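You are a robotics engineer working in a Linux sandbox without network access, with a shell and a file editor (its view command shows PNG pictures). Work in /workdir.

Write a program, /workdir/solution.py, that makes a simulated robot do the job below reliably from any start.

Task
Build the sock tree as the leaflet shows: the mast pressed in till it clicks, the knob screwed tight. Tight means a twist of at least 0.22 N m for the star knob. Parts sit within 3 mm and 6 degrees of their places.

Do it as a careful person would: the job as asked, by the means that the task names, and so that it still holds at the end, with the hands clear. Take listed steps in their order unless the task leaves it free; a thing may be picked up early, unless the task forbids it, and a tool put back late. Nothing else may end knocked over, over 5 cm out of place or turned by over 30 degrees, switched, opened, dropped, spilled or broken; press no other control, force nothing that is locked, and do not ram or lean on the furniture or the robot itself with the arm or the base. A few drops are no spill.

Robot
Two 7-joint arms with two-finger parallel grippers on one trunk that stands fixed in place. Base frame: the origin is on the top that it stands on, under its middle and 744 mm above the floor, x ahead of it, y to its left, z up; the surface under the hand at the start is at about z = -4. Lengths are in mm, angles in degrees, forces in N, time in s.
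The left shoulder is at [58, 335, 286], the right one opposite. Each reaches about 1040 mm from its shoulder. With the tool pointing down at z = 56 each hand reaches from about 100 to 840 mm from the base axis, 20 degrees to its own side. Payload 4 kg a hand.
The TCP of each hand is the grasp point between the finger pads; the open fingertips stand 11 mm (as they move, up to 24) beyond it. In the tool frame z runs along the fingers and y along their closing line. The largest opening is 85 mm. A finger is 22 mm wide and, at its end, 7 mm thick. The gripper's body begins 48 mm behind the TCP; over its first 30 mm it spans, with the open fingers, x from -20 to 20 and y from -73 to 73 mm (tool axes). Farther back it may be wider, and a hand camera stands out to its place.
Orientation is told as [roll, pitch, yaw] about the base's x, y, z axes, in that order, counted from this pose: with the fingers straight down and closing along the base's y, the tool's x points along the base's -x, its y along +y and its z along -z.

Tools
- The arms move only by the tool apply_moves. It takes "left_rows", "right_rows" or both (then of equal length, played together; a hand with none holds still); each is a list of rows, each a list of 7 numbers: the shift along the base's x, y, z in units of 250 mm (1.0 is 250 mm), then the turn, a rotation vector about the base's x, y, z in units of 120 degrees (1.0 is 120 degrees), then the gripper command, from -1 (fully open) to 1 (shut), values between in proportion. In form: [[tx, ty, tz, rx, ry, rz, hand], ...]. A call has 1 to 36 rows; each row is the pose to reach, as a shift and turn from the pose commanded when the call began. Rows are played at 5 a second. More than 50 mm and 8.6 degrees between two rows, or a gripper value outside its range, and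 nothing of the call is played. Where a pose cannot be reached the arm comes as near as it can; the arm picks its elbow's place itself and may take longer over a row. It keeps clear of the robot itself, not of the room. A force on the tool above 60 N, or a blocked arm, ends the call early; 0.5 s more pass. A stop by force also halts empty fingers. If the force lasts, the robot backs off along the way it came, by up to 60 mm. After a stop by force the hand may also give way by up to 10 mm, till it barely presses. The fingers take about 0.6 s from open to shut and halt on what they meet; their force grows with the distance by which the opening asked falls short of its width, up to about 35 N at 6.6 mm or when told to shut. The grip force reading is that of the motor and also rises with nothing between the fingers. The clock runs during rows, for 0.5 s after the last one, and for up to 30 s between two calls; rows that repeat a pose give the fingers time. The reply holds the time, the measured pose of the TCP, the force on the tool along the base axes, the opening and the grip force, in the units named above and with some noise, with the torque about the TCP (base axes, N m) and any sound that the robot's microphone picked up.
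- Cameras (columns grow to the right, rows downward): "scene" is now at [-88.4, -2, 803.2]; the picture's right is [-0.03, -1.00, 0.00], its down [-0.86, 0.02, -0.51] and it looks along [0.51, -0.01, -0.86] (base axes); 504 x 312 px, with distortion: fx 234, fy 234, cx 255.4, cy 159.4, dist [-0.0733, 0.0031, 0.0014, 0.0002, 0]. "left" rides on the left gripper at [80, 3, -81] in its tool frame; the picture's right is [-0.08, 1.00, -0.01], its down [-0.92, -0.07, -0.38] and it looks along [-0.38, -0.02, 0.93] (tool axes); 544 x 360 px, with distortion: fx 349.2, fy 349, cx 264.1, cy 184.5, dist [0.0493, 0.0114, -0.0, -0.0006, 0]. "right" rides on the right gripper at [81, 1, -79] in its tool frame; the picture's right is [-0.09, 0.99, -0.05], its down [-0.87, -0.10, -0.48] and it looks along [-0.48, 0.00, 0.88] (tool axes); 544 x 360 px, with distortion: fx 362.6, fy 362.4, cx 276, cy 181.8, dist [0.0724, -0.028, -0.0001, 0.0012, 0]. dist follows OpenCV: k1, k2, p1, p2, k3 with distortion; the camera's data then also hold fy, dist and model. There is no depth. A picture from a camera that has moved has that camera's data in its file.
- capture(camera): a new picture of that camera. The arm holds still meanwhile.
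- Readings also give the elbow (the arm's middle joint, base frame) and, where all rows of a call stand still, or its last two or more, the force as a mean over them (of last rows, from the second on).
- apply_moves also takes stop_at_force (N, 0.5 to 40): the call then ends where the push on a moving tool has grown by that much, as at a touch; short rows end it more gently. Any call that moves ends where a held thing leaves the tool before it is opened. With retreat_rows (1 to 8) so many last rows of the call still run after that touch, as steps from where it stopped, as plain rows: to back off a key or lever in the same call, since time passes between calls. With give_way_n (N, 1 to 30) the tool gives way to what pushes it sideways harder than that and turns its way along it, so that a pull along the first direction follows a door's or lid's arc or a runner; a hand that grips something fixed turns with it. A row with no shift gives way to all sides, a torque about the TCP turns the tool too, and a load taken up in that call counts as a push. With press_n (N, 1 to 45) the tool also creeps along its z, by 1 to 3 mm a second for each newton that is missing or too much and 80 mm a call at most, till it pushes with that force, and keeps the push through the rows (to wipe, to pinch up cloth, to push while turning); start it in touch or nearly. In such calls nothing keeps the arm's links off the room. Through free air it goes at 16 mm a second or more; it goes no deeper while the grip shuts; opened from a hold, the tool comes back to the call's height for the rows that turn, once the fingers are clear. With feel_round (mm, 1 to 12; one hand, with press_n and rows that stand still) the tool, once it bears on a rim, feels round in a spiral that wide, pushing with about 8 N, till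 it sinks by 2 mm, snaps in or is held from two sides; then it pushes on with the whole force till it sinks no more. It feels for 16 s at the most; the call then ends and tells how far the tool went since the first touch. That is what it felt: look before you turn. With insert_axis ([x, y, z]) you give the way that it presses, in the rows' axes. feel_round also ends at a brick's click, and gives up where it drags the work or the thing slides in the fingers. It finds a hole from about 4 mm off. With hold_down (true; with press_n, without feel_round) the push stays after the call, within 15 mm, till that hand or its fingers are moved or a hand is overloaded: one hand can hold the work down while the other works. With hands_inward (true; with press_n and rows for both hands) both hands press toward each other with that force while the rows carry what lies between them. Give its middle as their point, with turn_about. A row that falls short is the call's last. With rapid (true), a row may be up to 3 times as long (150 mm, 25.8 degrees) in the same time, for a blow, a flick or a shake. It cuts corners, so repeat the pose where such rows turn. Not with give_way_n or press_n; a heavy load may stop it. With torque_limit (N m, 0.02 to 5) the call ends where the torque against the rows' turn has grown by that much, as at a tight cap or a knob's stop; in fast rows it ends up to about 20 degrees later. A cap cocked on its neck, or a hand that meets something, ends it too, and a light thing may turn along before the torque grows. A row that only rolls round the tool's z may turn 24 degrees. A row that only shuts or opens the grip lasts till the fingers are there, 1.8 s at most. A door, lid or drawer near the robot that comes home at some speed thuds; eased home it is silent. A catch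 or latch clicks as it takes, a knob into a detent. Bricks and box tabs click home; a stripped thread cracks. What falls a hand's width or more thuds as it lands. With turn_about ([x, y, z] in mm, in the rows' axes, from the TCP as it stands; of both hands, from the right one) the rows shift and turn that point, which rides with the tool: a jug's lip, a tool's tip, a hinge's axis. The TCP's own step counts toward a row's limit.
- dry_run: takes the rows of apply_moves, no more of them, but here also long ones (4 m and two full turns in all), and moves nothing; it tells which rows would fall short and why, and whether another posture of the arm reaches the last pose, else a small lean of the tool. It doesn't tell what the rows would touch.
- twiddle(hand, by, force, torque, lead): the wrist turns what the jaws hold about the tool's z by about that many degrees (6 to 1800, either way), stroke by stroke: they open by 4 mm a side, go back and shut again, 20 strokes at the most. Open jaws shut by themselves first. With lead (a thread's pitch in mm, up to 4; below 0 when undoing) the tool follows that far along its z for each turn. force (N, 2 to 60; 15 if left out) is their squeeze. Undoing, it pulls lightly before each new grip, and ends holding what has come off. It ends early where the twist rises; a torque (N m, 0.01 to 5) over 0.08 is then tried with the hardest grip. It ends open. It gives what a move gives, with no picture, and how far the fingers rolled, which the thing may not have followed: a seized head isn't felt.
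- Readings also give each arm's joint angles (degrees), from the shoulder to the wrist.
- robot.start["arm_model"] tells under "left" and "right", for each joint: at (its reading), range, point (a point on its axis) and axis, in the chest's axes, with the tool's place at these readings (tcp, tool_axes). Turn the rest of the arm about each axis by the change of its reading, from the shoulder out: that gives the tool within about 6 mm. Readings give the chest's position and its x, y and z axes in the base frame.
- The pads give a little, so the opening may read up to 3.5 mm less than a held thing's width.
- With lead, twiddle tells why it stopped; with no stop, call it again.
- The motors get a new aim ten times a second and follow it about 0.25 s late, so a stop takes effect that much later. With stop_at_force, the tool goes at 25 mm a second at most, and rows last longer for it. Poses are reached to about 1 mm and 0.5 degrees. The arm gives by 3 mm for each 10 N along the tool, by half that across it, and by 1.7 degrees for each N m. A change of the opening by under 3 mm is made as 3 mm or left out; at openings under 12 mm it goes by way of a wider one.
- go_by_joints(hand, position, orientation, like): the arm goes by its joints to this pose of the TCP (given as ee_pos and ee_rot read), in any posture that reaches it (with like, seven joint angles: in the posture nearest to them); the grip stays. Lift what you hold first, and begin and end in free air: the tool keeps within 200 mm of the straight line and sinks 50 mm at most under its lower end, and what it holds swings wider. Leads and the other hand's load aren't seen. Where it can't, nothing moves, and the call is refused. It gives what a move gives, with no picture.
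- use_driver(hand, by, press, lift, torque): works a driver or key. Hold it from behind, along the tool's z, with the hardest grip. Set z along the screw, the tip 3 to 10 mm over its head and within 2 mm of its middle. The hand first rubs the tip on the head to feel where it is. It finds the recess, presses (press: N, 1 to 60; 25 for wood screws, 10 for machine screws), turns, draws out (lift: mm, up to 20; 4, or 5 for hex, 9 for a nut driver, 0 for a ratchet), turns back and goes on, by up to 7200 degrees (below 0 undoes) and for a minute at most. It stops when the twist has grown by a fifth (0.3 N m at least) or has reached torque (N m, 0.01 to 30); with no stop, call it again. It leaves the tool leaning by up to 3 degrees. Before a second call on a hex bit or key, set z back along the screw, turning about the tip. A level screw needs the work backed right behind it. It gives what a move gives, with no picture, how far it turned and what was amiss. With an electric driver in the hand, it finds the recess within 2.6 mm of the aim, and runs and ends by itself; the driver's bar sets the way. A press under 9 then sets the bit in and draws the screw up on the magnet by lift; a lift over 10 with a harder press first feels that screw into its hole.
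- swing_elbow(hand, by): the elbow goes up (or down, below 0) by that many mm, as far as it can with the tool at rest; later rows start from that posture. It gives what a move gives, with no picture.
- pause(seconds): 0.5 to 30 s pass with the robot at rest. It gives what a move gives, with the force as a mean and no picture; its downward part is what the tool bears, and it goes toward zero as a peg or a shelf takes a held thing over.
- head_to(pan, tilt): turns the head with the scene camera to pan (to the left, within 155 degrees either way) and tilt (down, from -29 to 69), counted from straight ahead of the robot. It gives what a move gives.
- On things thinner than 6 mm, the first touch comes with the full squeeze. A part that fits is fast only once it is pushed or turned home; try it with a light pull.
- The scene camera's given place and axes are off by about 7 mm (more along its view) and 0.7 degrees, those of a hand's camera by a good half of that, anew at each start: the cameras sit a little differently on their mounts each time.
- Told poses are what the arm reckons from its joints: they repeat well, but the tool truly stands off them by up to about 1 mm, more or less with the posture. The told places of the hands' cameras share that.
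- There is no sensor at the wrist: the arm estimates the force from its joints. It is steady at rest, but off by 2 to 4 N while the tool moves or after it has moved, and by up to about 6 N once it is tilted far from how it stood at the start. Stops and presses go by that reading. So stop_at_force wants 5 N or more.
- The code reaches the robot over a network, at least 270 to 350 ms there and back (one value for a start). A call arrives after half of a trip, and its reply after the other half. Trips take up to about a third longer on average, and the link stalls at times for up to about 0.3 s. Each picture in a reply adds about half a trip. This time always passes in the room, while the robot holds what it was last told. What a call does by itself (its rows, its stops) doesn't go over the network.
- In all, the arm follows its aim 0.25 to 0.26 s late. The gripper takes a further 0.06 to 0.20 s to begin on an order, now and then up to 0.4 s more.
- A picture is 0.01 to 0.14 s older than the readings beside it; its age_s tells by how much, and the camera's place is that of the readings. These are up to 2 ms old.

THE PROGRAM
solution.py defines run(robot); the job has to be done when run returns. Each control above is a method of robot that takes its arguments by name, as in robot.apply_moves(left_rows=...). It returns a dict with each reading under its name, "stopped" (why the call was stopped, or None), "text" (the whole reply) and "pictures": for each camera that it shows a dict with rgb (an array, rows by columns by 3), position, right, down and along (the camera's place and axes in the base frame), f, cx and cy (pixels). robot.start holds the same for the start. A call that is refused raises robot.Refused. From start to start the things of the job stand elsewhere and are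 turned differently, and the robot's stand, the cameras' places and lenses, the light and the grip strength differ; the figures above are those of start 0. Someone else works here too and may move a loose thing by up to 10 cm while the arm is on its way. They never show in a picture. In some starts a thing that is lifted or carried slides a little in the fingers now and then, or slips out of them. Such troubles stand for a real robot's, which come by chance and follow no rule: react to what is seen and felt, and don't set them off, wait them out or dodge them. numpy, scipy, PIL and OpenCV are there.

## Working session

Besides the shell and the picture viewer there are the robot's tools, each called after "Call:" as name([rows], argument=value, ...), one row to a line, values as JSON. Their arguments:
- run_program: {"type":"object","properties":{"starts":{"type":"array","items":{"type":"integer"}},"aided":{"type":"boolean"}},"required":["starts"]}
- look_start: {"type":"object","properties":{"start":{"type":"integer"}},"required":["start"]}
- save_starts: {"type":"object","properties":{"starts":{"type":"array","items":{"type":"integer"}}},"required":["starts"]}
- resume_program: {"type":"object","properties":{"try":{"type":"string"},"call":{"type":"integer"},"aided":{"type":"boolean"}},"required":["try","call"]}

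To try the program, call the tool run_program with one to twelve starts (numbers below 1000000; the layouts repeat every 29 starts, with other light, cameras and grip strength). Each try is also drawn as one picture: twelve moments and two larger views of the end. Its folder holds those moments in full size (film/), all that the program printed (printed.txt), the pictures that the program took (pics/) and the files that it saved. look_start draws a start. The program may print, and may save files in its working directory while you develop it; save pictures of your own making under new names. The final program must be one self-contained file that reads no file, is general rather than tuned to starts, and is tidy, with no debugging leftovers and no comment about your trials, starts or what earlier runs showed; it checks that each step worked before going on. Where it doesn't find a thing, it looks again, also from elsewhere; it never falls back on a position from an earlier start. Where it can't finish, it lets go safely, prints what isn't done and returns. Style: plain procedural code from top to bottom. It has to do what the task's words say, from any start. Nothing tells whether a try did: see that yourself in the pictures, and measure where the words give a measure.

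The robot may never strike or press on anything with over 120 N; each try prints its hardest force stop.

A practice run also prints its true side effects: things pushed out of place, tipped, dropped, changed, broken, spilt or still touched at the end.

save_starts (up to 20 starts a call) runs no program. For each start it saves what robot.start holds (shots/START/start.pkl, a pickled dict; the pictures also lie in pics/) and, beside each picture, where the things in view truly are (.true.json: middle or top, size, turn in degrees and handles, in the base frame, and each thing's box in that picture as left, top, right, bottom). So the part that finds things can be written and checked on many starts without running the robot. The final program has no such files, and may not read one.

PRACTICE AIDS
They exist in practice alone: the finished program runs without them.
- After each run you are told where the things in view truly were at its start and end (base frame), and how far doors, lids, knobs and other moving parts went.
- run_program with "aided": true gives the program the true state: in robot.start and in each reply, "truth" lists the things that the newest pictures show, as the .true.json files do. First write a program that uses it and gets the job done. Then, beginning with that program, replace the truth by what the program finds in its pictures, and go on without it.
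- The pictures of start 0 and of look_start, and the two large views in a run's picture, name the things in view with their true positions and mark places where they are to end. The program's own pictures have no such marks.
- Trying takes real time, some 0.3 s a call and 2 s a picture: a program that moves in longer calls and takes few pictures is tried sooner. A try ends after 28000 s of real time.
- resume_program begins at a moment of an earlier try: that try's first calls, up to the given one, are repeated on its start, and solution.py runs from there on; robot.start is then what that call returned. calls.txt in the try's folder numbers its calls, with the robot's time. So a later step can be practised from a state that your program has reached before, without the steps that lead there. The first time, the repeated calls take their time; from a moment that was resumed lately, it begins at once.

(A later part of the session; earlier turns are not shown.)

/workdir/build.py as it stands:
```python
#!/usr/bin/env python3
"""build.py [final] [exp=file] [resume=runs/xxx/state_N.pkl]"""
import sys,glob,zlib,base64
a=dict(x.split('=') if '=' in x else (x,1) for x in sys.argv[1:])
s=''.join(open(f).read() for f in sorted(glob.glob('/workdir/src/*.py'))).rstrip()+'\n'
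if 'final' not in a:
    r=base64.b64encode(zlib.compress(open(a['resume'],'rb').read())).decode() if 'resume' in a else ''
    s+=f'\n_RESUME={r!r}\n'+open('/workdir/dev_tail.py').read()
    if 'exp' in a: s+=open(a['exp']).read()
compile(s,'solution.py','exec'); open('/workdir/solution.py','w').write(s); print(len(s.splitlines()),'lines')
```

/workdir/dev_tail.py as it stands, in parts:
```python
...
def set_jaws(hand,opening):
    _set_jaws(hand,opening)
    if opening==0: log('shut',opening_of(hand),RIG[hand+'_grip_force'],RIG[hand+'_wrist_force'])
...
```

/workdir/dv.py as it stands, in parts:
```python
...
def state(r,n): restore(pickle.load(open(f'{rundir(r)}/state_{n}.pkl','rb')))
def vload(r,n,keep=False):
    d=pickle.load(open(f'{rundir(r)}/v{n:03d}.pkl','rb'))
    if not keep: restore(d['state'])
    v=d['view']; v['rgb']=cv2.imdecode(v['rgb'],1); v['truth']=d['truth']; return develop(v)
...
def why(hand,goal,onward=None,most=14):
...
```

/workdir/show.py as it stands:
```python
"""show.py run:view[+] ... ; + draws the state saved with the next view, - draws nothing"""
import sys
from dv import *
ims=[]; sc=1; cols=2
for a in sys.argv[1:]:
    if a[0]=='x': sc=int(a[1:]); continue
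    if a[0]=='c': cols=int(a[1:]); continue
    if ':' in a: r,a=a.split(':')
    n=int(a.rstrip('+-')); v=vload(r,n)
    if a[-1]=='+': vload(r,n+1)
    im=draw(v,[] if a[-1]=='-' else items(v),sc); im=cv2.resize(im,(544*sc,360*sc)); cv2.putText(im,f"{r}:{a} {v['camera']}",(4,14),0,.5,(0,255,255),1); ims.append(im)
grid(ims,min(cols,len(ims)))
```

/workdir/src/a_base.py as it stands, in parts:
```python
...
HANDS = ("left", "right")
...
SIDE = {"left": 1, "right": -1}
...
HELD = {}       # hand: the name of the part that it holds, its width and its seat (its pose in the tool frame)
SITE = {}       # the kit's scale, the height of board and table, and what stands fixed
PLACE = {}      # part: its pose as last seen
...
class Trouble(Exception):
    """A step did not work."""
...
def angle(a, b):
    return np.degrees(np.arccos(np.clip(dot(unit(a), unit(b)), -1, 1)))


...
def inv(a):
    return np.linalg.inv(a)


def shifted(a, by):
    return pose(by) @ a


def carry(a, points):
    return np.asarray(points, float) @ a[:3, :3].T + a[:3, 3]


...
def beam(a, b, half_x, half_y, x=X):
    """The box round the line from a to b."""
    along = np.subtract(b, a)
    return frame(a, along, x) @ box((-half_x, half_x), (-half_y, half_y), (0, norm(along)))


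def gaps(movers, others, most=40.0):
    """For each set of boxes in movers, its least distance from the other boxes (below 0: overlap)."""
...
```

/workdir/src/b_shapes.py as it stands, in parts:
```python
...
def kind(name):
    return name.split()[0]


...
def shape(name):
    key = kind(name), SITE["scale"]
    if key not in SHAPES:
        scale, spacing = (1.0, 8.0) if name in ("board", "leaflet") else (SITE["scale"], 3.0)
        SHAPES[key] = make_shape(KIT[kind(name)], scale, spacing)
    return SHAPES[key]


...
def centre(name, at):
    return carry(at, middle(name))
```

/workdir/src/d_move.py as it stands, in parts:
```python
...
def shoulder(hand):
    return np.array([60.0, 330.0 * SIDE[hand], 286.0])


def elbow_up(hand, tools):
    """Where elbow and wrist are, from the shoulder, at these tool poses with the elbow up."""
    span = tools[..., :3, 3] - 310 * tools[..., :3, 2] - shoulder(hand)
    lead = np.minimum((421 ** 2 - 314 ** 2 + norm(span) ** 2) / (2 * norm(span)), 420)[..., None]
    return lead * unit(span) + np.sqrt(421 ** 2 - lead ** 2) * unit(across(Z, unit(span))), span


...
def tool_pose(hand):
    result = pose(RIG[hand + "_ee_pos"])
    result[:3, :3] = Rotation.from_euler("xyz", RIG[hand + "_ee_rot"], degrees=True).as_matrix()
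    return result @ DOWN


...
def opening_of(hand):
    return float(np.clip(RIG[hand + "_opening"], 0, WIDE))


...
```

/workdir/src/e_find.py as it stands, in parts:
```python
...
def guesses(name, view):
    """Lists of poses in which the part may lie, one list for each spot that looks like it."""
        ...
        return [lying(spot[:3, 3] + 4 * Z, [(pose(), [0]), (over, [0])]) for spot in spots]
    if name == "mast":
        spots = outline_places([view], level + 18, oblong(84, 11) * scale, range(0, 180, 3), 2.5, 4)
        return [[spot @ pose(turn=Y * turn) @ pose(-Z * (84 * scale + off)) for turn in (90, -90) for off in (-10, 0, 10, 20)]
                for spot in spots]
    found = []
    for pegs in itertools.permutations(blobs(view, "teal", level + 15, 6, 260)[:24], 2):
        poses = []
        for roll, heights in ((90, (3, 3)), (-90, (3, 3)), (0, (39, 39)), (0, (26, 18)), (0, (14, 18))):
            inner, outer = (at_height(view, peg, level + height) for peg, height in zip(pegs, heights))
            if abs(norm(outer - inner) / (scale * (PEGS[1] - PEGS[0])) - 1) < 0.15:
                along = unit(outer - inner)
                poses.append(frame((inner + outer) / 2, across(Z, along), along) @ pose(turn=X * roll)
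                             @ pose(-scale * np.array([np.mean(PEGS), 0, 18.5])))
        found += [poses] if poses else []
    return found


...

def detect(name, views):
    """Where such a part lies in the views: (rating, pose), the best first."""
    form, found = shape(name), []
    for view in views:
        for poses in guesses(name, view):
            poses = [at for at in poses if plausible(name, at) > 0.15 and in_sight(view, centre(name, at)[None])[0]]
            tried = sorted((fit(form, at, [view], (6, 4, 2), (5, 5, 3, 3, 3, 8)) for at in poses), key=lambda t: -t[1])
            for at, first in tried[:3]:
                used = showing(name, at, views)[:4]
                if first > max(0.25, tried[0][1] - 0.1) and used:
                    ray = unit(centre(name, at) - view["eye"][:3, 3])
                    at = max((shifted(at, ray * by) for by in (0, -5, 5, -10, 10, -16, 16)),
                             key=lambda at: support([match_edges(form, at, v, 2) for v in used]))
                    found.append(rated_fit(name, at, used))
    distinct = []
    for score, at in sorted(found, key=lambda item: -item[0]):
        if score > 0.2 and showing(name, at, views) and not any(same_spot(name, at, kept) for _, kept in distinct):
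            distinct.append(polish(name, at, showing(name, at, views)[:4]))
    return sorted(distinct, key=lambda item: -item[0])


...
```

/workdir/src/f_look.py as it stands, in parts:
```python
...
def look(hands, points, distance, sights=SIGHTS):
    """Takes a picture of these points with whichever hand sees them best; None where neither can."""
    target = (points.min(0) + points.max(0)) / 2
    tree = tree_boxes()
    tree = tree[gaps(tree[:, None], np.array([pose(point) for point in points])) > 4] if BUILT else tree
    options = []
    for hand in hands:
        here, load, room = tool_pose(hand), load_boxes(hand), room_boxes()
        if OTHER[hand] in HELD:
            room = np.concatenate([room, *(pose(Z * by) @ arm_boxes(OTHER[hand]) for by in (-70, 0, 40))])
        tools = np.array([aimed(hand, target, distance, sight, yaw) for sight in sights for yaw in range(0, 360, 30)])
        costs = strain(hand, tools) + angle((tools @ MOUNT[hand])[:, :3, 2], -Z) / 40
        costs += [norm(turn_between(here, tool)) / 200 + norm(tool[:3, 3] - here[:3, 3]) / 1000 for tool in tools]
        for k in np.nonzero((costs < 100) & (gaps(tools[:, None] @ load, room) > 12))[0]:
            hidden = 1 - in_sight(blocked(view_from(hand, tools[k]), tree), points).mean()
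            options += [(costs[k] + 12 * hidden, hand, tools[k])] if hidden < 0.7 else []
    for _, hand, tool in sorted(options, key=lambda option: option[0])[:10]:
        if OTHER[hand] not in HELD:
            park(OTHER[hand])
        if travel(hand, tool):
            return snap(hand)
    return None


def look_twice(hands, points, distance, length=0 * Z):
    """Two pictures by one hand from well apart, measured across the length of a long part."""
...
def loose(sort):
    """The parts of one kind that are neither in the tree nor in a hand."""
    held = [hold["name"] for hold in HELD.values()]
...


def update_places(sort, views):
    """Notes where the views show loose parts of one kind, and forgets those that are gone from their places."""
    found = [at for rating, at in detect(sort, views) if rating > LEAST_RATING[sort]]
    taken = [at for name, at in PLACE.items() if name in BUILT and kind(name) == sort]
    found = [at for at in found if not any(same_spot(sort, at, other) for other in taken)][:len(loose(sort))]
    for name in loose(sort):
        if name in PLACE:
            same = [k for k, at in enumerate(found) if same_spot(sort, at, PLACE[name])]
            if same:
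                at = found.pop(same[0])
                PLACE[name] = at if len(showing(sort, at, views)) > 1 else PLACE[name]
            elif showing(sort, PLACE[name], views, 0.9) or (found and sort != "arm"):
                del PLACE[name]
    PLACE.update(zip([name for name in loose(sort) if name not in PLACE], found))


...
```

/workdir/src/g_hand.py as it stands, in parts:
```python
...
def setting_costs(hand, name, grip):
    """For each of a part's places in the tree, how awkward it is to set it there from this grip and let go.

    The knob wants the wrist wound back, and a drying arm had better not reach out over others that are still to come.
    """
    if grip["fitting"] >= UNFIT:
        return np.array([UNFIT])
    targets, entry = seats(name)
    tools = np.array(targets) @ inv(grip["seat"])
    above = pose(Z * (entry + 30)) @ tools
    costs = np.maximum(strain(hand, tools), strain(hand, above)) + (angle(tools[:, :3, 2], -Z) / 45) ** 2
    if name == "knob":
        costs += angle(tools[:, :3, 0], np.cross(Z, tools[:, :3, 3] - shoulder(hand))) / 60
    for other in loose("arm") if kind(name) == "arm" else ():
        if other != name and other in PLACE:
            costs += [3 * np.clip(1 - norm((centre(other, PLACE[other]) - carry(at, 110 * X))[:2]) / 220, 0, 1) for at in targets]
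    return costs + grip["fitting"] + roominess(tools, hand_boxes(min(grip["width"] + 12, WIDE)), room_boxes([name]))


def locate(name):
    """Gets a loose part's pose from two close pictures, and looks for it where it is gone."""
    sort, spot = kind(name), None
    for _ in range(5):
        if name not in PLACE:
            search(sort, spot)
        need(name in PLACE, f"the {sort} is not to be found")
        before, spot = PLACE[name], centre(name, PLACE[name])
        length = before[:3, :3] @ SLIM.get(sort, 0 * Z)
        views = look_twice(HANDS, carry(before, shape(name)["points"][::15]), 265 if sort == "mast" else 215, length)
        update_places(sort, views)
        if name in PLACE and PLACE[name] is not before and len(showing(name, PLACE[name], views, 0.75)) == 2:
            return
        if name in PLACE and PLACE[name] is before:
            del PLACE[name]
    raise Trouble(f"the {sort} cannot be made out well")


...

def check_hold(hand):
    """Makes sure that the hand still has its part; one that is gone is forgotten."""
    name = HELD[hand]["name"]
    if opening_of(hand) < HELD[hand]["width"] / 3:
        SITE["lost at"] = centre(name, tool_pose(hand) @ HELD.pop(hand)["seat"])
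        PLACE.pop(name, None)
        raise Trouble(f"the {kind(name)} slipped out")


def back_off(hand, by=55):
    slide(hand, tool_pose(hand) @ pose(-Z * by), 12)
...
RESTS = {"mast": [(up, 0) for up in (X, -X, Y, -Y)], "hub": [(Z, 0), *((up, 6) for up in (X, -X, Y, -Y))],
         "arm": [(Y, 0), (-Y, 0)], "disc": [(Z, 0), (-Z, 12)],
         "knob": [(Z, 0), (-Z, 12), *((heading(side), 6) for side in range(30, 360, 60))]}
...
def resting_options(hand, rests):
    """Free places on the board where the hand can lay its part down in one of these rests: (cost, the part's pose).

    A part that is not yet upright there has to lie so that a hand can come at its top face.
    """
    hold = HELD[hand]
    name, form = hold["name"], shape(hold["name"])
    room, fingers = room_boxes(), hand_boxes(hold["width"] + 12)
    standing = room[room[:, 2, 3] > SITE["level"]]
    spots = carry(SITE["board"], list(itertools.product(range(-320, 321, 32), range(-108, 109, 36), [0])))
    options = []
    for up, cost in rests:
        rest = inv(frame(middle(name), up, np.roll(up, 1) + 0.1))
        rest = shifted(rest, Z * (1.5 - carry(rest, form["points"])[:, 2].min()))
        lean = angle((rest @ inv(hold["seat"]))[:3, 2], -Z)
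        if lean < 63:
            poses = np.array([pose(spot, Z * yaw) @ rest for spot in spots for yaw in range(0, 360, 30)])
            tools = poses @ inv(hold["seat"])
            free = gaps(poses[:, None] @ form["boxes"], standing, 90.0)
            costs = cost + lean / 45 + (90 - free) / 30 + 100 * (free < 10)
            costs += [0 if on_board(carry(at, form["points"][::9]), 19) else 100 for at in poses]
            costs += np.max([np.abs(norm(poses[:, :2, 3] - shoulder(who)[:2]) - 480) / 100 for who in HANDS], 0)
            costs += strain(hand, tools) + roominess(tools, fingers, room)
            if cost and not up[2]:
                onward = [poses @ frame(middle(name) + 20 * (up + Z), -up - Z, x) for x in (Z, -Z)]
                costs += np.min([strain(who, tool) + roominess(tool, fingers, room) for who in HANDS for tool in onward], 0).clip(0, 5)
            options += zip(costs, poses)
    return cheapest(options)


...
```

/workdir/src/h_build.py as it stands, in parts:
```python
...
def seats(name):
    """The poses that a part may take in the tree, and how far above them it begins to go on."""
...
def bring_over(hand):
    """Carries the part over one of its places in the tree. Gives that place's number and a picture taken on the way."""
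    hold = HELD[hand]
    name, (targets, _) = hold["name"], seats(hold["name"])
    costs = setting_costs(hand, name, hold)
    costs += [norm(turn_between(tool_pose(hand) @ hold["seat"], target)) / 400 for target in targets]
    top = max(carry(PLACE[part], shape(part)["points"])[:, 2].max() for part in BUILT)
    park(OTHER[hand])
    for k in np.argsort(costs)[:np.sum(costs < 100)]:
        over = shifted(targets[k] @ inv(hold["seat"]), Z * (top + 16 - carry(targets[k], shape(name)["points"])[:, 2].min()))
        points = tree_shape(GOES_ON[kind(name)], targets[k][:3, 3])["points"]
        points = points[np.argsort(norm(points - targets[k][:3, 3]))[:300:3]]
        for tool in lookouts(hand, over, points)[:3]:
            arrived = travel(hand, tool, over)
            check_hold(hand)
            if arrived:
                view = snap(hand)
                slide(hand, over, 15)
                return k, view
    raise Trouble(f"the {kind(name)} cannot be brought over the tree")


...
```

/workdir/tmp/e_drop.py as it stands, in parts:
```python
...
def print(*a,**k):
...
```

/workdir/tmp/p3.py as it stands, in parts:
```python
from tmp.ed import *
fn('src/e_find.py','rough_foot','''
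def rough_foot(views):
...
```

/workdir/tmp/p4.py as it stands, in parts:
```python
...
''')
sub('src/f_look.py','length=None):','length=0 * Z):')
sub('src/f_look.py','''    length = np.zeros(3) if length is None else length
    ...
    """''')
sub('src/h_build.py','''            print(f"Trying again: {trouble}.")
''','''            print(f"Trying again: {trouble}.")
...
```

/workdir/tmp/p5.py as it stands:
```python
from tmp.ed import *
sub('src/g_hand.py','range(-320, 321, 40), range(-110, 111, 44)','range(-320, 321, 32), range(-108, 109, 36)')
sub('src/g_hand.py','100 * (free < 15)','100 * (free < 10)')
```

View /workdir/tmp/a.png

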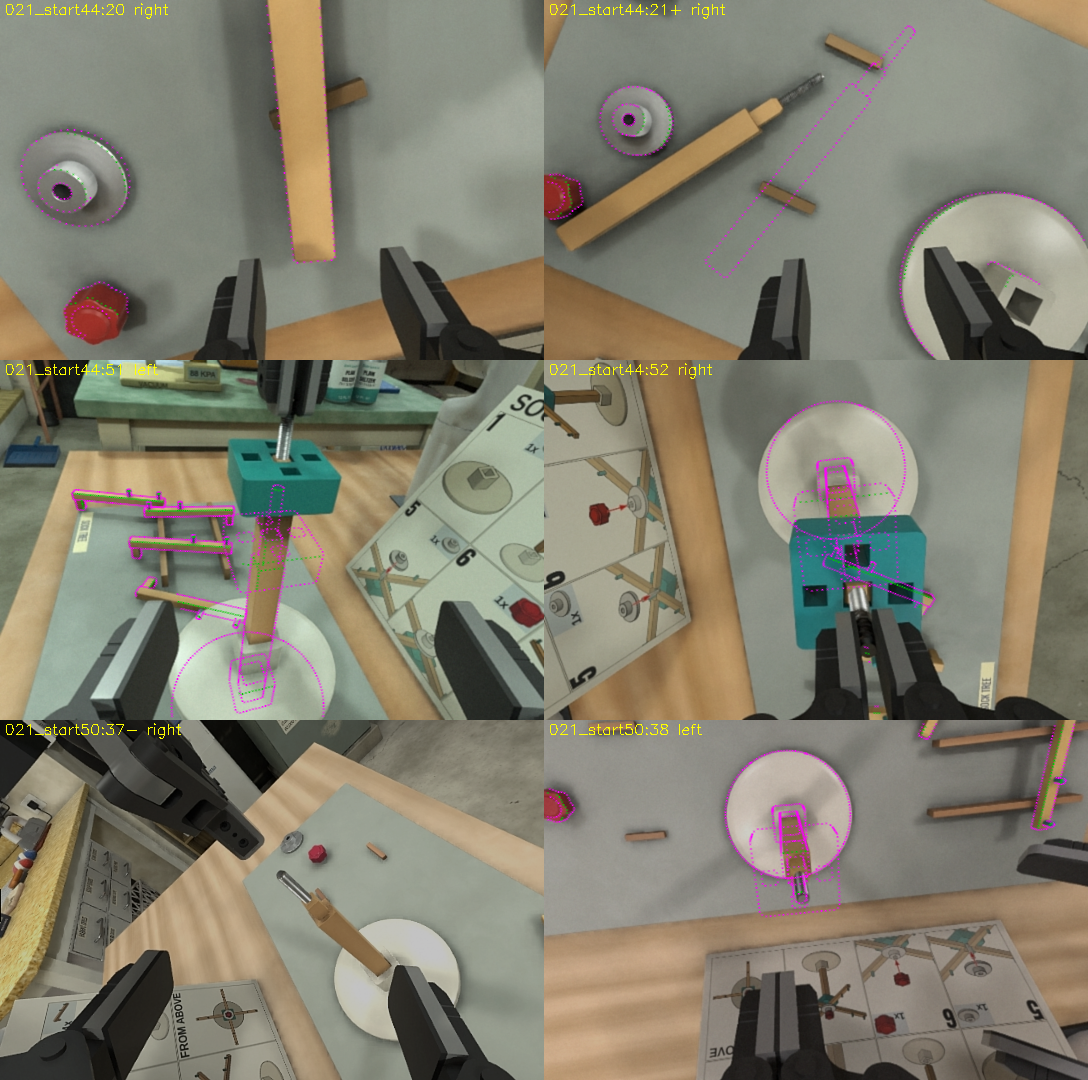

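```bash
cd /workdir && sed -n 294,384p runs/021_start33/log.txt | grep -v "CHECKP\|update_pl" | cut -c1-300
```

```text
[250 t563]  TESTDROP arm 4 [ 588.  -199.5  195.6]
[252 t566]  TRAVEL FAILED travel(left, <[408.2 -22.1 339.4] z[-20 -16 -97] x[ 75  61 -26]>, <[408.2 -67.1 327.4] z[-20 -16 -97] x[ 75  61 -26]>) [ 25.9  57.1  -1.1  48.7 -47.9  63.    0.6] None
[252 t566]  TROUBLE the arm slipped out
[252 t566] build(arm)
[252 t566]  locate(arm 1)
[252 t566]   search(arm, None)
[254 t568]    look([left, right], arr(9, 3), 360) -> view92 
[254 t568]     detect(arm, [view92]) -> [[0.64, <[ 640.8 -274.1   27.1] z[-14 -10  98] x[-98 -11 -15]>], [0.57, <[626.3 -45.5  16.2] z[ 98 -11 -18] x[ -8 -98  16]>]] 
[256 t574]   look([left, right], arr(28, 3), 215) -> view93 
[259 t585]   look([left], arr(28, 3), 215, list9) -> view94 
[259 t585]    detect(arm, [view93, view94]) -> [[0.68, <[ 641.  -271.8   31.9] z[-16 -12  98] x[-98 -12 -17]>]] 
[259 t585]  options 166 [('2.01', 'right', '[25.9  0.   6.3]', '0.00'), ('3.50', 'right', '[45.4  0.   6.3]', '1.50'), ('4.19', 'right', '[45.4  0.   6.3]', '1.50')]
[263 t596]  ends_borne(arm 1, <[ 640.8 -271.5   31.9] z[-16 -12  98] x[-98 -13 -17]>, view95) -> True 
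[263 t596]  unmoved(arm 1, view95) -> True 
[263 t596]  grasp(right, arm 1, {..}, <[ 611.5 -278.    53.1] z[ 16  12 -98] x[98 12 17]>)
[264 t596]   > apply_moves {'stop_at_force': 9} STOP: None  ([612.4, -278.3, 52.8], 'F', [1.4, -0.4, 3.0], 'M', [-0.07, 0.06, 0.07], 'w', 34.9)
[265 t602]   shut 12.8 27.5 [1.7, 0.9, 1.6]
[265 t602]  -> True
[266 t602]  ends_borne(arm 1, <[ 641.8 -272.2   31.8] z[-16 -11  98] x[-98 -12 -17]>, view96) -> True 
[270 t611]  insert(right, 1, view97)
[270 t611]   look_on(right, <[426.  -52.5 232.5] z[  0   0 100] x[-78 -63   0]>)
[273 t616]    look([left], arr(90, 3), 220, list34) -> view98 
[273 t616]   -> True
[275 t616]   see_tree([hub], [426.  -52.5 243.1], [view97, view99]) -> 0.60 
[275 t616]      tree d [-0.2 -0.2 -0.1] [0.1]
[275 t616]   see_held(right, [view99, view100]) -> 0.53 3s
[275 t616]      seat d [-1.4  0.3  1. ] [ 0.   3.6 -0. ] c [372.3 -97.1 309.2] ([372.0, -97.0, 310.0], -141.0, 4)
[277 t622]   > apply_moves {'stop_at_force': 7} STOP: None  ([407.3, -67.0, 288.3], 'F', [1.4, 0.2, 2.1], 'M', [-0.12, 0.16, -0.07], 'w', 12.8)
[279 t625]   see_tree([hub], [426.  -52.5 243.1], [view97, view101]) -> 0.63 
[279 t625]      tree d [-0.2  0.1 -0.1] [-0.]
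[279 t625]   see_held(right, [view101, view102]) -> 0.63 
[279 t625]      seat d [ 0.2 -0.3 -0.4] [-0.   0.2 -0. ] c [371.9 -95.9 264.1] ([372.0, -96.0, 264.0], -141.0, 0)
[281 t630]   > apply_moves {'stop_at_force': 7} STOP: None  ([407.0, -67.8, 282.5], 'F', [0.1, -0.3, 2.2], 'M', [-0.18, -0.07, 0.01], 'w', 12.8)
[281 t631]   lower(right, <[407.4 -67.4 259. ] z[  -5   -4 -100] x[77 63 -7]>, 3)
[282 t631]    > apply_moves {'stop_at_force': 6} STOP: None  ([407.5, -67.3, 258.8], 'F', [0.6, 1.0, 4.8], 'M', [-0.18, -0.23, -0.02], 'w', 12.8)
[284 t636]   see_held(right, [view103, view104]) -> 0.68 
[284 t636]      seat d [0.1 0.  0.4] [-0.   0.1 -0.1] c [372.2 -96.2 234. ] ([372.0, -97.0, 235.0], -141.0, 0)
[284 t636]   astray(<[425.8 -52.4 231.9] z[  0   0 100] x[-77 -63   0]>, <[425.6 -52.6 232.3] z[  0   0 100] x[-77 -63   0]>) -> [0.54, 0.19] 
[284 t636]  let_go(right)
[286 t642]  check_built(arm 1, <[425.6 -52.6 232.3] z[  0   0 100] x[-77 -63   0]>)
[288 t642]   astray(<[424.9 -53.1 231.1] z[ -8  -5 100] x[-77 -63  -9]>, <[425.6 -52.6 232.3] z[  0   0 100] x[-77 -63   0]>) -> [1.56, 5.29] 
[288 t642]      inplace arm 1 0.66 True
[288 t642] build(arm)
[288 t642]  locate(arm 4)
[291 t651]   look([left, right], arr(28, 3), 215) -> view107 
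[293 t654]   look([left], arr(28, 3), 215, list9) -> view108 
[293 t654]    detect(arm, [view107, view108]) -> [] 
[293 t654]   search(arm, [ 623.3 -113.8   26.9])
[295 t658]    look([left, right], arr(9, 3), 360) -> view109 
[295 t658]     detect(arm, [view109]) -> [[0.59, <[626.4 -45.4  16.7] z[ 98 -10 -15] x[ -8 -98  16]>]] 
[297 t662]   look([left, right], arr(28, 3), 215) -> view110 
[299 t664]   look([left], arr(28, 3), 215, list9) -> view111 
[299 t664]    detect(arm, [view110, view111]) -> [[0.22, <[625.  -55.1  18.6] z[ 96  -6 -26] x[  -7 -100   -5]>]] 
[299 t664]   search(arm, [ 623.3 -113.8   27.2])
[301 t669]    look([left, right], arr(9, 3), 360) -> view112 
[301 t669]     detect(arm, [view112]) -> [[0.59, <[626.2 -45.7  17.5] z[ 98 -10 -17] x[ -8 -99  13]>]] 
[303 t673]   look([left, right], arr(28, 3), 215) -> view113 
[304 t677]   TRAVEL FAILED travel(left, <[ 526.4 -145.2   99.2] z[ 67  24 -70] x[ 66 -62  42]>) [ 40.6  22.   37.5  76.5 -13.2  85.6  30. ] None
[306 t681]   look([left], arr(28, 3), 215, list9) -> view114 
[306 t681]    detect(arm, [view113, view114]) -> [[0.23, <[625.3 -53.2  10.9] z[ 96  -8 -26] x[  -8 -100    3]>]] 
[306 t681]   search(arm, [ 623.2 -114.2   26.1])
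[308 t684]    look([left, right], arr(9, 3), 360) -> view115 
[308 t684]     detect(arm, [view115]) -> [[0.59, <[626.4 -45.7  16.2] z[ 98 -11 -17] x[ -8 -98  16]>]] 
[310 t689]   look([left, right], arr(28, 3), 215) -> view116 
[312 t692]   look([left], arr(28, 3), 215, list9) -> view117 
[312 t692]    detect(arm, [view116, view117]) -> [] 
[312 t692]   search(arm, [ 623.4 -114.    27.1])
[314 t695]    look([left, right], arr(9, 3), 360) -> view118 
[314 t695]     detect(arm, [view118]) -> [[0.58, <[626.4 -45.7  16.3] z[ 99 -10 -14] x[ -8 -98  17]>]] 
[316 t699]   look([left, right], arr(28, 3), 215) -> view119 
[318 t702]   look([left], arr(28, 3), 215, list9) -> view120 
[318 t702]    detect(arm, [view119, view120]) -> [[0.22, <[625.1 -54.8  17.8] z[ 96  -6 -26] x[  -8 -100   -4]>]] 
[318 t702]   TROUBLE the arm cannot be made out well
```

```bash
cd /workdir && ./py show.py 021_start33:109+ 110 111 114 130 131
```

```text
(no output)
```

View /workdir/tmp/a.png

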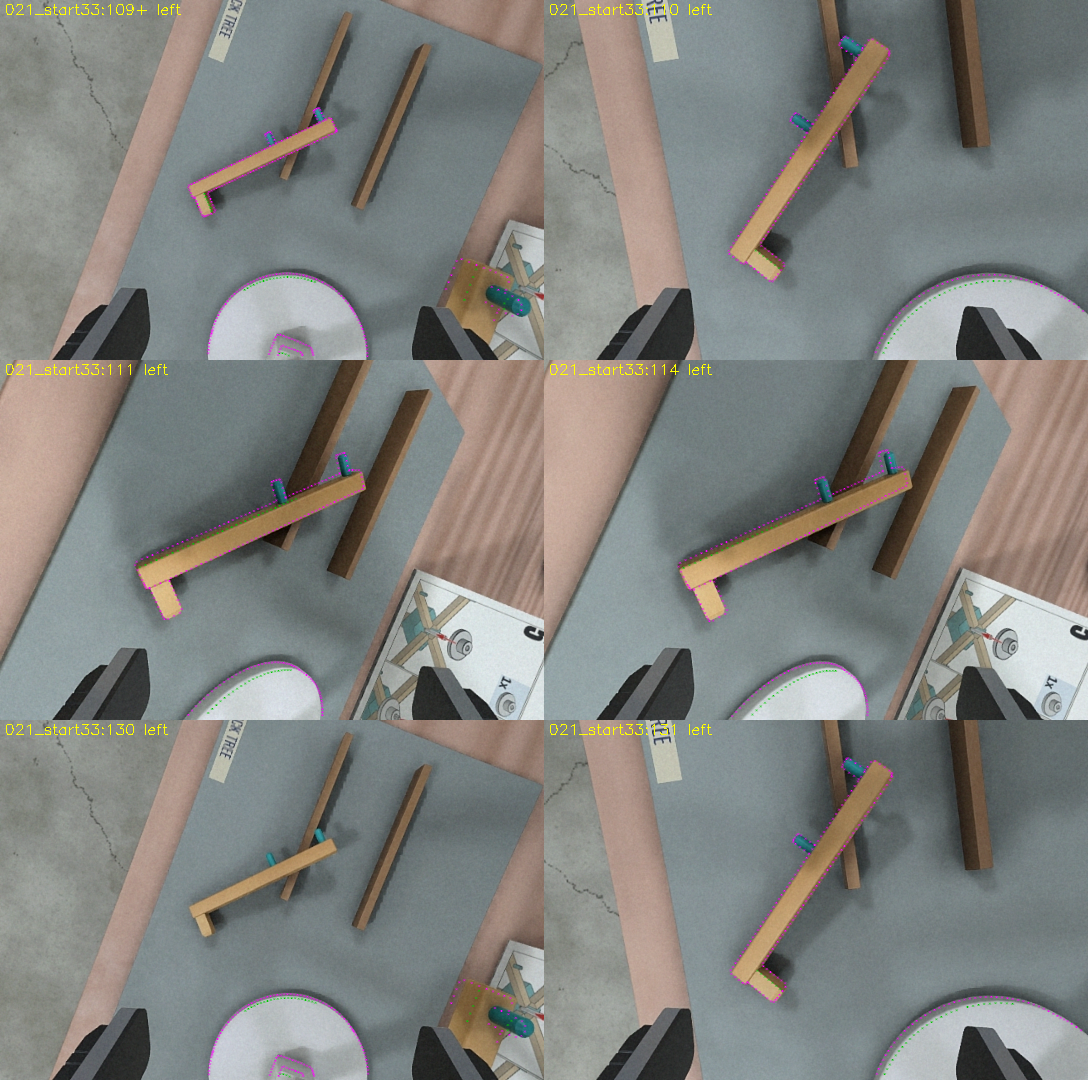

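```bash
cd /workdir && cat > tmp/t.py <<'E'
from tmp.ed import *
sub('src/e_find.py','''        for roll, heights in ((90, (3, 3)), (-90, (3, 3)), (0, (39, 39)), (0, (26, 18)), (0, (14, 18))):
''','''        for roll, heights in (*itertools.product((90, -90), ((3, 3), (24, 28), (14, 5))),
                              (0, (39, 39)), (0, (26, 18)), (0, (14, 18))):
''')
sub('src/e_find.py','''def detect(name, views):
    """Where such a part lies in the views: (rating, pose), the best first."""''','''def detect(name, views, known):
    """Where such a part lies in the views: (rating, pose), the best first. The known poses are tried as well."""''')
sub('src/e_find.py','for poses in guesses(name, view):','for poses in guesses(name, view) + [[at] for at in known]:')
sub('src/f_look.py','''    found = [at for rating, at in detect(sort, views) if''','''    known = [PLACE[name] for name in loose(sort) if name in PLACE]
    found = [at for rating, at in detect(sort, views, known) if''')
sub('src/g_hand.py','''    for _ in range(5):
        if name not in PLACE:''','''    for farther in (0, 0, 25, 50, 75):
        if name not in PLACE:''')
sub('src/g_hand.py','''        views = look_twice(HANDS, carry(before, shape(name)["points"][::15]), 265 if sort == "mast" else 215, length)
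''','''        distance = farther + (265 if sort == "mast" else 215)
        views = look_twice(HANDS, carry(before, shape(name)["points"][::15]), distance, length)
''')
fn('src/g_hand.py','check_hold','''def check_hold(hand):
    """Makes sure that the hand still has its part. If not, the fingers are opened, as they may have met another."""
    hold = HELD[hand]
    if opening_of(hand) < hold["width"] / 2:
        SITE["lost at"] = centre(hold["name"], tool_pose(hand) @ hold["seat"])
        del HELD[hand]
        PLACE.pop(hold["name"], None)
        set_jaws(hand, hold["width"] + 4)
        raise Trouble(f"the {kind(hold['name'])} slipped out")
''')
sub('src/g_hand.py','''    if name == "knob":
        costs += angle(tools''','''    costs += 3 * np.maximum(SIDE[hand] * tools[:, 1, 2], 0)
    if name == "knob":
        costs += angle(tools''')
sub('src/g_hand.py','''    The knob wants the wrist wound back, and a drying arm had better not reach out over others that are still to come.
''','''    The wrist had better keep off the other hand's side and be wound back for the knob, and a drying arm had better
    not reach out over others that are still to come.
''')
sub('src/h_build.py','for k in np.argsort(costs)[:np.sum(costs < 100)]:','for k in np.roll(np.argsort(costs)[:np.sum(costs < 100)], -hold["failures"]):')
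sub('src/f_look.py','''            options += [(costs[k] + 12 * hidden, hand, tools[k])] if hidden < 0.7 else []
''','''            forearm = beam(*shoulder(hand) + elbow_up(hand, tools[k]), 50, 50, Z)
            cramped = gaps(forearm[None, None], room)[0] < 8
            options += [(costs[k] + 12 * hidden + 10 * cramped, hand, tools[k])] if hidden < 0.7 else []
''')
E
./py tmp/t.py; cat > tmp/t.py <<'E'
from dv import *
V=[vload('021_start33',n) for n in (110,111)]
t=time.time(); print([(round(r,2),a[:3,3].round(1),a[:3,0].round(2)) for r,a in detect('arm',V,[])],time.time()-t)
t=time.time(); print([(round(r,2),a[:3,3].round(1),a[:3,0].round(2)) for r,a in detect('arm',V,[PLACE['arm 4']])],time.time()-t)
state('021_start65',53)
h=HELD['right']; print(setting_costs('right','mast',h), setting_costs('left','mast',h))
print([ (t@inv(h['seat']))[:3,2] for t in seats('mast')[0]])
o=resting_options('right',RESTS['mast']); print(len(o),[ (round(c,1),a[:3,3].round(),a[:3,2].round(1)) for c,a in o[:40:4]])
for c,a in o[:12:4]:
    tool=a@inv(h['seat']); why('right',shifted(tool,35*Z),tool,8)
E
./py tmp/t.py;  grep -A14 "put_down(right)" runs/021_start65/log.txt | head -30 | cut -c1-250
```

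```text
[(np.float64(0.62), array([625.7, -45.6,  16.6]), array([-0.1, -1. ,  0.2]))] 1.514601707458496
[(np.float64(0.62), array([625.7, -45.6,  16.6]), array([-0.1, -1. ,  0.2]))] 1.5330231189727783
[102.9   3.1 102.7   1. ] [103.    1.2   1.3 105.1]
[array([-0.7, -0.1, -0.7]), array([ 0.1, -0.7, -0.7]), array([ 0.7,  0.1, -0.7]), array([-0.1,  0.7, -0.7])]
0 []
[64 t246]  put_down(right)
[65 t249]  -> False
[68 t253]  CHECKPOINT insert 68
[68 t253]  insert(right, 1, view24)
[68 t253]   look_on(right, <[ 499.8 -121.3   15. ] z[  0   0 100] x[-12  99   0]>)
[69 t257]    TRAVEL FAILED travel(left, <[ 378.3 -108.4  103. ] z[ 98   1 -19] x[ 14 -73  67]>) [-31.4  21.8 -34.   77.2  12.3  84.4  44.6] None
[69 t257]    CHECKPOINT travel 69
[69 t257]    TRAVEL FAILED travel(left, <[ 378.3 -135.2   85.8] z[98 16 -9] x[ 13 -26  96]>) [-31.4  21.8 -34.   77.2  12.3  84.4  44.6] None
[69 t257]    CHECKPOINT travel 69
[69 t257]    TRAVEL FAILED travel(left, <[ 457.  -148.5  204.7] z[ 42  34 -84] x[-44 -73 -52]>) [-31.4  21.8 -34.   77.2  12.3  84.4  44.6] None
[69 t257]    CHECKPOINT travel 69
[69 t257]    TRAVEL FAILED travel(left, <[ 448.2 -166.7  194.5] z[ 55  40 -73] x[-74 -18 -65]>) [-31.4  21.8 -34.   77.2  12.3  84.4  44.6] None
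[69 t257]    CHECKPOINT travel 69
[69 t257]    TRAVEL FAILED travel(left, <[ 446.1 -162.1  195.4] z[ 51  44 -74] x[-39 -65 -65]>) [-31.4  21.8 -34.   77.2  12.3  84.4  44.6] None
[69 t257]    CHECKPOINT travel 69
--
[71 t290]  put_down(right)
[72 t294]  -> False
[75 t298]  CHECKPOINT insert 75
[75 t298]  insert(right, 1, view25)
[75 t298]   look_on(right, <[ 499.8 -121.3   15. ] z[  0   0 100] x[-12  99   0]>)
[76 t301]    TRAVEL FAILED travel(left, <[ 378.2 -108.7  103.2] z[ 98   1 -19] x[ 14 -73  67]>) [-28.8  21.1 -29.7  77.3  10.3  84.2  46. ] None
[76 t301]    CHECKPOINT travel 76
[76 t301]    TRAVEL FAILED travel(left, <[ 378.2 -135.5   85.9] z[98 16 -9] x[ 13 -26  96]>) [-28.8  21.1 -29.7  77.3  10.3  84.2  46. ] None
[76 t301]    CHECKPOINT travel 76
[76 t301]    TRAVEL FAILED travel(left, <[ 456.9 -148.8  204.8] z[ 42  34 -84] x[-44 -73 -52]>) [-28.8  21.1 -29.7  77.3  10.3  84.2  46. ] None
[76 t301]    CHECKPOINT travel 76
[76 t301]    TRAVEL FAILED travel(left, <[ 448.1 -167.1  194.6] z[ 55  40 -73] x[-74 -18 -65]>) [-28.8  21.1 -29.7  77.3  10.3  84.2  46. ] None
[76 t301]    CHECKPOINT travel 76
[76 t301]    TRAVEL FAILED travel(left, <[ 446.  -162.4  195.5] z[ 51  44 -74] x[-39 -65 -65]>) [-28.8  21.1 -29.7  77.3  10.3  84.2  46. ] None
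```

```bash
cd /workdir && sed -i 's/range(-320, 321, 32), range(-108, 109, 36)/range(-330, 331, 22), range(-108, 109, 36)/' src/g_hand.py && ./build.py final && awk 'length>120{c++} END{print c" long lines"}' solution.py && awk 'length>120{print FILENAME":"FNR": "length}' src/*.py | tr '\n' ' '; ./py - <<'E'
import ast,re
s=open('/workdir/solution.py').read(); t=ast.parse(s)
names=[n.id for n in ast.walk(t) if isinstance(n,ast.Name) and isinstance(n.ctx,ast.Load)]
for n in t.body:
    if isinstance(n,ast.FunctionDef):
        if n.name not in names: print('unused fn',n.name)
        st={x.id for x in ast.walk(n) if isinstance(x,ast.Name) and isinstance(x.ctx,ast.Store)}|{a.arg for a in n.args.args}
        ld={x.id for x in ast.walk(n) if isinstance(x,ast.Name) and isinstance(x.ctx,ast.Load)}
        if st-ld-{'_'}: print(n.name,'unused',st-ld-{'_'})
    if isinstance(n,ast.Assign):
        for x in ast.walk(n.targets[0]):
            if isinstance(x,ast.Name) and x.id not in names: print('unused',x.id)
E
```

```text
1906 lines
32 long lines
src/c_see.py:185: 121 src/c_see.py:190: 121 src/c_see.py:235: 121 src/d_move.py:308: 124 src/e_find.py:8: 124 src/e_find.py:68: 123 src/e_find.py:74: 126 src/e_find.py:170: 130 src/e_find.py:190: 123 src/e_find.py:210: 122 src/g_hand.py:7: 130 src/g_hand.py:9: 125 src/g_hand.py:22: 123 src/g_hand.py:34: 122 src/g_hand.py:67: 124 src/g_hand.py:97: 130 src/g_hand.py:238: 123 src/g_hand.py:240: 134 src/g_hand.py:255: 126 src/g_hand.py:262: 124 src/g_hand.py:280: 125 src/g_hand.py:316: 135 src/g_hand.py:343: 168 src/g_hand.py:369: 127 src/h_build.py:50: 132 src/h_build.py:67: 131 src/h_build.py:80: 125 src/h_build.py:115: 131 src/h_build.py:184: 141 src/h_build.py:190: 141 src/h_build.py:219: 124 src/h_build.py:221: 129 unused KNOB_HIGH
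unused fn run
```

```bash
cd /workdir && awk 'length>120{print FILENAME":"FNR":"$0; getline; print "      +"$0}' src/*.py
```

```text
src/c_see.py:185:        x -= np.linalg.solve(weighted @ slope.T + np.diag(1 / np.square(spread)), weighted @ now + x / np.square(spread))
      +    return x
src/c_see.py:190:    """From 0 to 1, how much of a shape's outline the pictures bear out. Small pieces count for more than their share."""
      +    hits = np.concatenate([(m["worth"] * np.exp(-0.5 * (m["offset"] / 1.2) ** 2))[m["outline"]] for m in matches])
src/c_see.py:235:        matches = [match_edges(form, at, dict(view, eye=view["tool"] @ mounts[view["camera"]]), reach) for view in views]
      +        x = settle(residuals, np.concatenate([m["worth"] for m in matches]), x, spread, 0.7 * reach)
src/d_move.py:308:    if all(norm(tool_pose(hand)[:3, 3] - goal[:3, 3]) > 10 for goal in goals) and any(travel(hand, goal) for goal in goals):
      +        lift_elbow(hand)
src/e_find.py:8:    seen = np.concatenate([at_height(view, square(0.5, x=0.5, y=0.5) * view["rgb"].shape[1::-1], height) for view in views])
      +    low, high = np.maximum(seen.min(0)[:2], (-150, -800)), np.minimum(seen.max(0)[:2], (1100, 800))
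src/e_find.py:68:        return [lying(spot, [(pose(), (0, 20, 40)), (over, (0, 20, 40)), (sideways, range(0, 360, 30))]) for spot in spots]
      +    if name == "disc":
src/e_find.py:74:        return [[spot @ pose(turn=Y * turn) @ pose(-Z * (84 * scale + off)) for turn in (90, -90) for off in (-10, 0, 10, 20)]
      +                for spot in spots]
src/e_find.py:170:        inside, outside = (np.log(sample(view["image"], project(view, carry(at, rim + outward * by))) + 0.05) for by in (-26, 22))
      +        warmer = (outside - inside) @ (1, 0, -1)
src/e_find.py:190:    at, _ = max((fit(shape("board"), at, views, (20, 12, 6, 3, 2), spread, pivot=at) for at in starts), key=lambda t: t[1])
      +    SITE["board"] = frame(at[:3, 3], Z, at[:3, 0])
src/e_find.py:210:        tried.append(rated(*fit(form, stand @ pose(turn=X * 62), views, (20, 12, 5), (40, 40, 0.1, 0.1, 0.02, 8), stand)))
      +    tried.sort(key=lambda item: -item[0])
src/g_hand.py:7:    "mast": [(Z * z, ring(1, 4), 19.8, (12, 7), cost) for z, cost in ((68, 0), (85, 0.3), (110, 0.8), (20, UNFIT), (150, UNFIT))],
      +    "hub": [(Z * 15, ring(1, 4), 57.5, (9, 5), 0)],
src/g_hand.py:9:    "arm": [*((X * x + Z * 5.8, [Y, -Y], 11.6, (12, 8, 4), cost) for x, cost in ((24, 0), (42, 1.5), (62, 4), (103, UNFIT))),
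      +            *((X * x + Z * 5.8, [Z, -Z], 11.6, (8, 4, 2), UNFIT) for x in (19, 33, 47, 61, 97, 103.4, 110)),
src/g_hand.py:22:    return 0 if {"mast": 25 < lean < 65, "hub": abs(lean) < 35, "disc": abs(lean) < 35, "knob": lean == 0}[sort] else UNFIT
      +
src/g_hand.py:34:                tool = frame(spot * scale - way * (fingertip(width * scale) - depth * scale), way, np.cross(closing, way))
      +                if sort in SLIM and abs(way[2 if sort == "mast" else 0]) > 0.75:
src/g_hand.py:67:        tight, opening = min((roominess(tools, hand_boxes(grip["width"] + spare), room).max() + cost, grip["width"] + spare)
      +                             for spare, cost in ((22, 0), (14, 0.3), (8, 0.8)))
src/g_hand.py:97:            costs += [3 * np.clip(1 - norm((centre(other, PLACE[other]) - carry(at, 110 * X))[:2]) / 220, 0, 1) for at in targets]
      +    return costs + grip["fitting"] + roominess(tools, hand_boxes(min(grip["width"] + 12, WIDE)), room_boxes([name]))
src/g_hand.py:238:    takers = np.array([np.concatenate([tool @ hand_boxes(other["width"] + 16) for tool in way_in(inv(other["seat"]))[::3]])
      +                       for _, other in wanted])
src/g_hand.py:240:    return cheapest((cost + (30 - gap) / 8 + 100 * (gap < 6), other) for (cost, other), gap in zip(wanted, gaps(takers, giver, 30.0)))
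      +
src/g_hand.py:255:    spots = np.array([pose(spot) for spot in itertools.product((330, 430, 530, 630), range(-300, 301, 100), (150, 240, 330))])
      +    poses = (spots[:, None] @ turns).reshape(-1, 4, 4)
src/g_hand.py:262:    both = np.concatenate([giver @ load_boxes(hand), *(tool @ pose(-55 * Z) @ hand_boxes(WIDE) for tool in (giver, taker))])
      +    poses = poses[np.argsort(costs)[:min(600, np.sum(costs < 100))]]
src/g_hand.py:280:                need(see_held(hand, [snap(hand), snap(other)]) > 0.25, f"the {kind(name)} cannot be made out in the fingers")
      +                need(takeovers(hold, [(0, grip)]), f"the {kind(name)} has slid in the fingers")
src/g_hand.py:316:                costs += np.min([strain(who, tool) + roominess(tool, fingers, room) for who in HANDS for tool in onward], 0).clip(0, 5)
      +            options += zip(costs, poses)
src/g_hand.py:343:    laid = 5 if lean < 50 and gaps((inv(grip["seat"]) @ hand_boxes(grip["width"] + 12))[None], box((-500, 500), (-500, 500), (-50, -1.5))[None]) > 1 else 12 + lean / 30
      +    return min(direct, laid, 10 + passed)
src/g_hand.py:369:            if pick(name, cheapest((cost + onward[hand, id(grip)], hand, grip, *more) for cost, hand, grip, *more in options)):
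      +                return
src/h_build.py:50:    change, score = fit(tree_shape(names, near), pose(), [behind_load(view)], (8, 6, 4, 2, 2), (2, 2, 0.1, 0.01, 0.01, 0.01), pivot)
      +    return dict(view, eye=inv(change) @ view["eye"]) if score > 0.25 else view
src/h_build.py:67:        rated.append((strain(hand, tool) + pitch / 50 - 3 * in_sight(behind_load(view_from(hand, tool)), points).mean() + 3, tool))
      +    return [tool for _, tool in cheapest(rated)]
src/h_build.py:80:        over = shifted(targets[k] @ inv(hold["seat"]), Z * (top + 16 - carry(targets[k], shape(name)["points"])[:, 2].min()))
      +        points = tree_shape(GOES_ON[kind(name)], targets[k][:3, 3])["points"]
src/h_build.py:115:        need(see_tree(GOES_ON[sort], near, [behind_load(view) for view in (*earlier, own)]) > 0.25, "the tree is not in its place")
      +    views = [blocked(view, tree_boxes()) for view in (own, steadied(side, GOES_ON[sort], near))]
src/h_build.py:184:    for _, hand, tool in cheapest((strain(hand, way_in(shifted(tool, 25 * Z))).max() + norm(tool[:3, 3] - shoulder(hand)) / 1000, hand, tool)
      +                                  for hand in HANDS for tool in tools):
src/h_build.py:190:            need(see_tree(upright, spot[:3, 3] - 30 * Z, [snap(hand)], (3, 3, 0.05, 0.01, 0.01, 0.5)) > 0.25, "the tree is not in its place")
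      +            return hand, PLACE["mast"] @ inv(before) @ tool
src/h_build.py:219:    while len(turns) > 1 and not follow(hand, [pose(axis, turn) @ shifted(tool, -axis) for turn in turns], joints_of(hand)):
      +        turns = turns[:-3] or turns[:1]
src/h_build.py:221:    play(hand, [row(hand, turn=turn) for turn in turns], press_n=5, torque_limit=TIGHT, turn_about=(axis - tool[:3, 3]).tolist())
      +    check_hold(hand)
```

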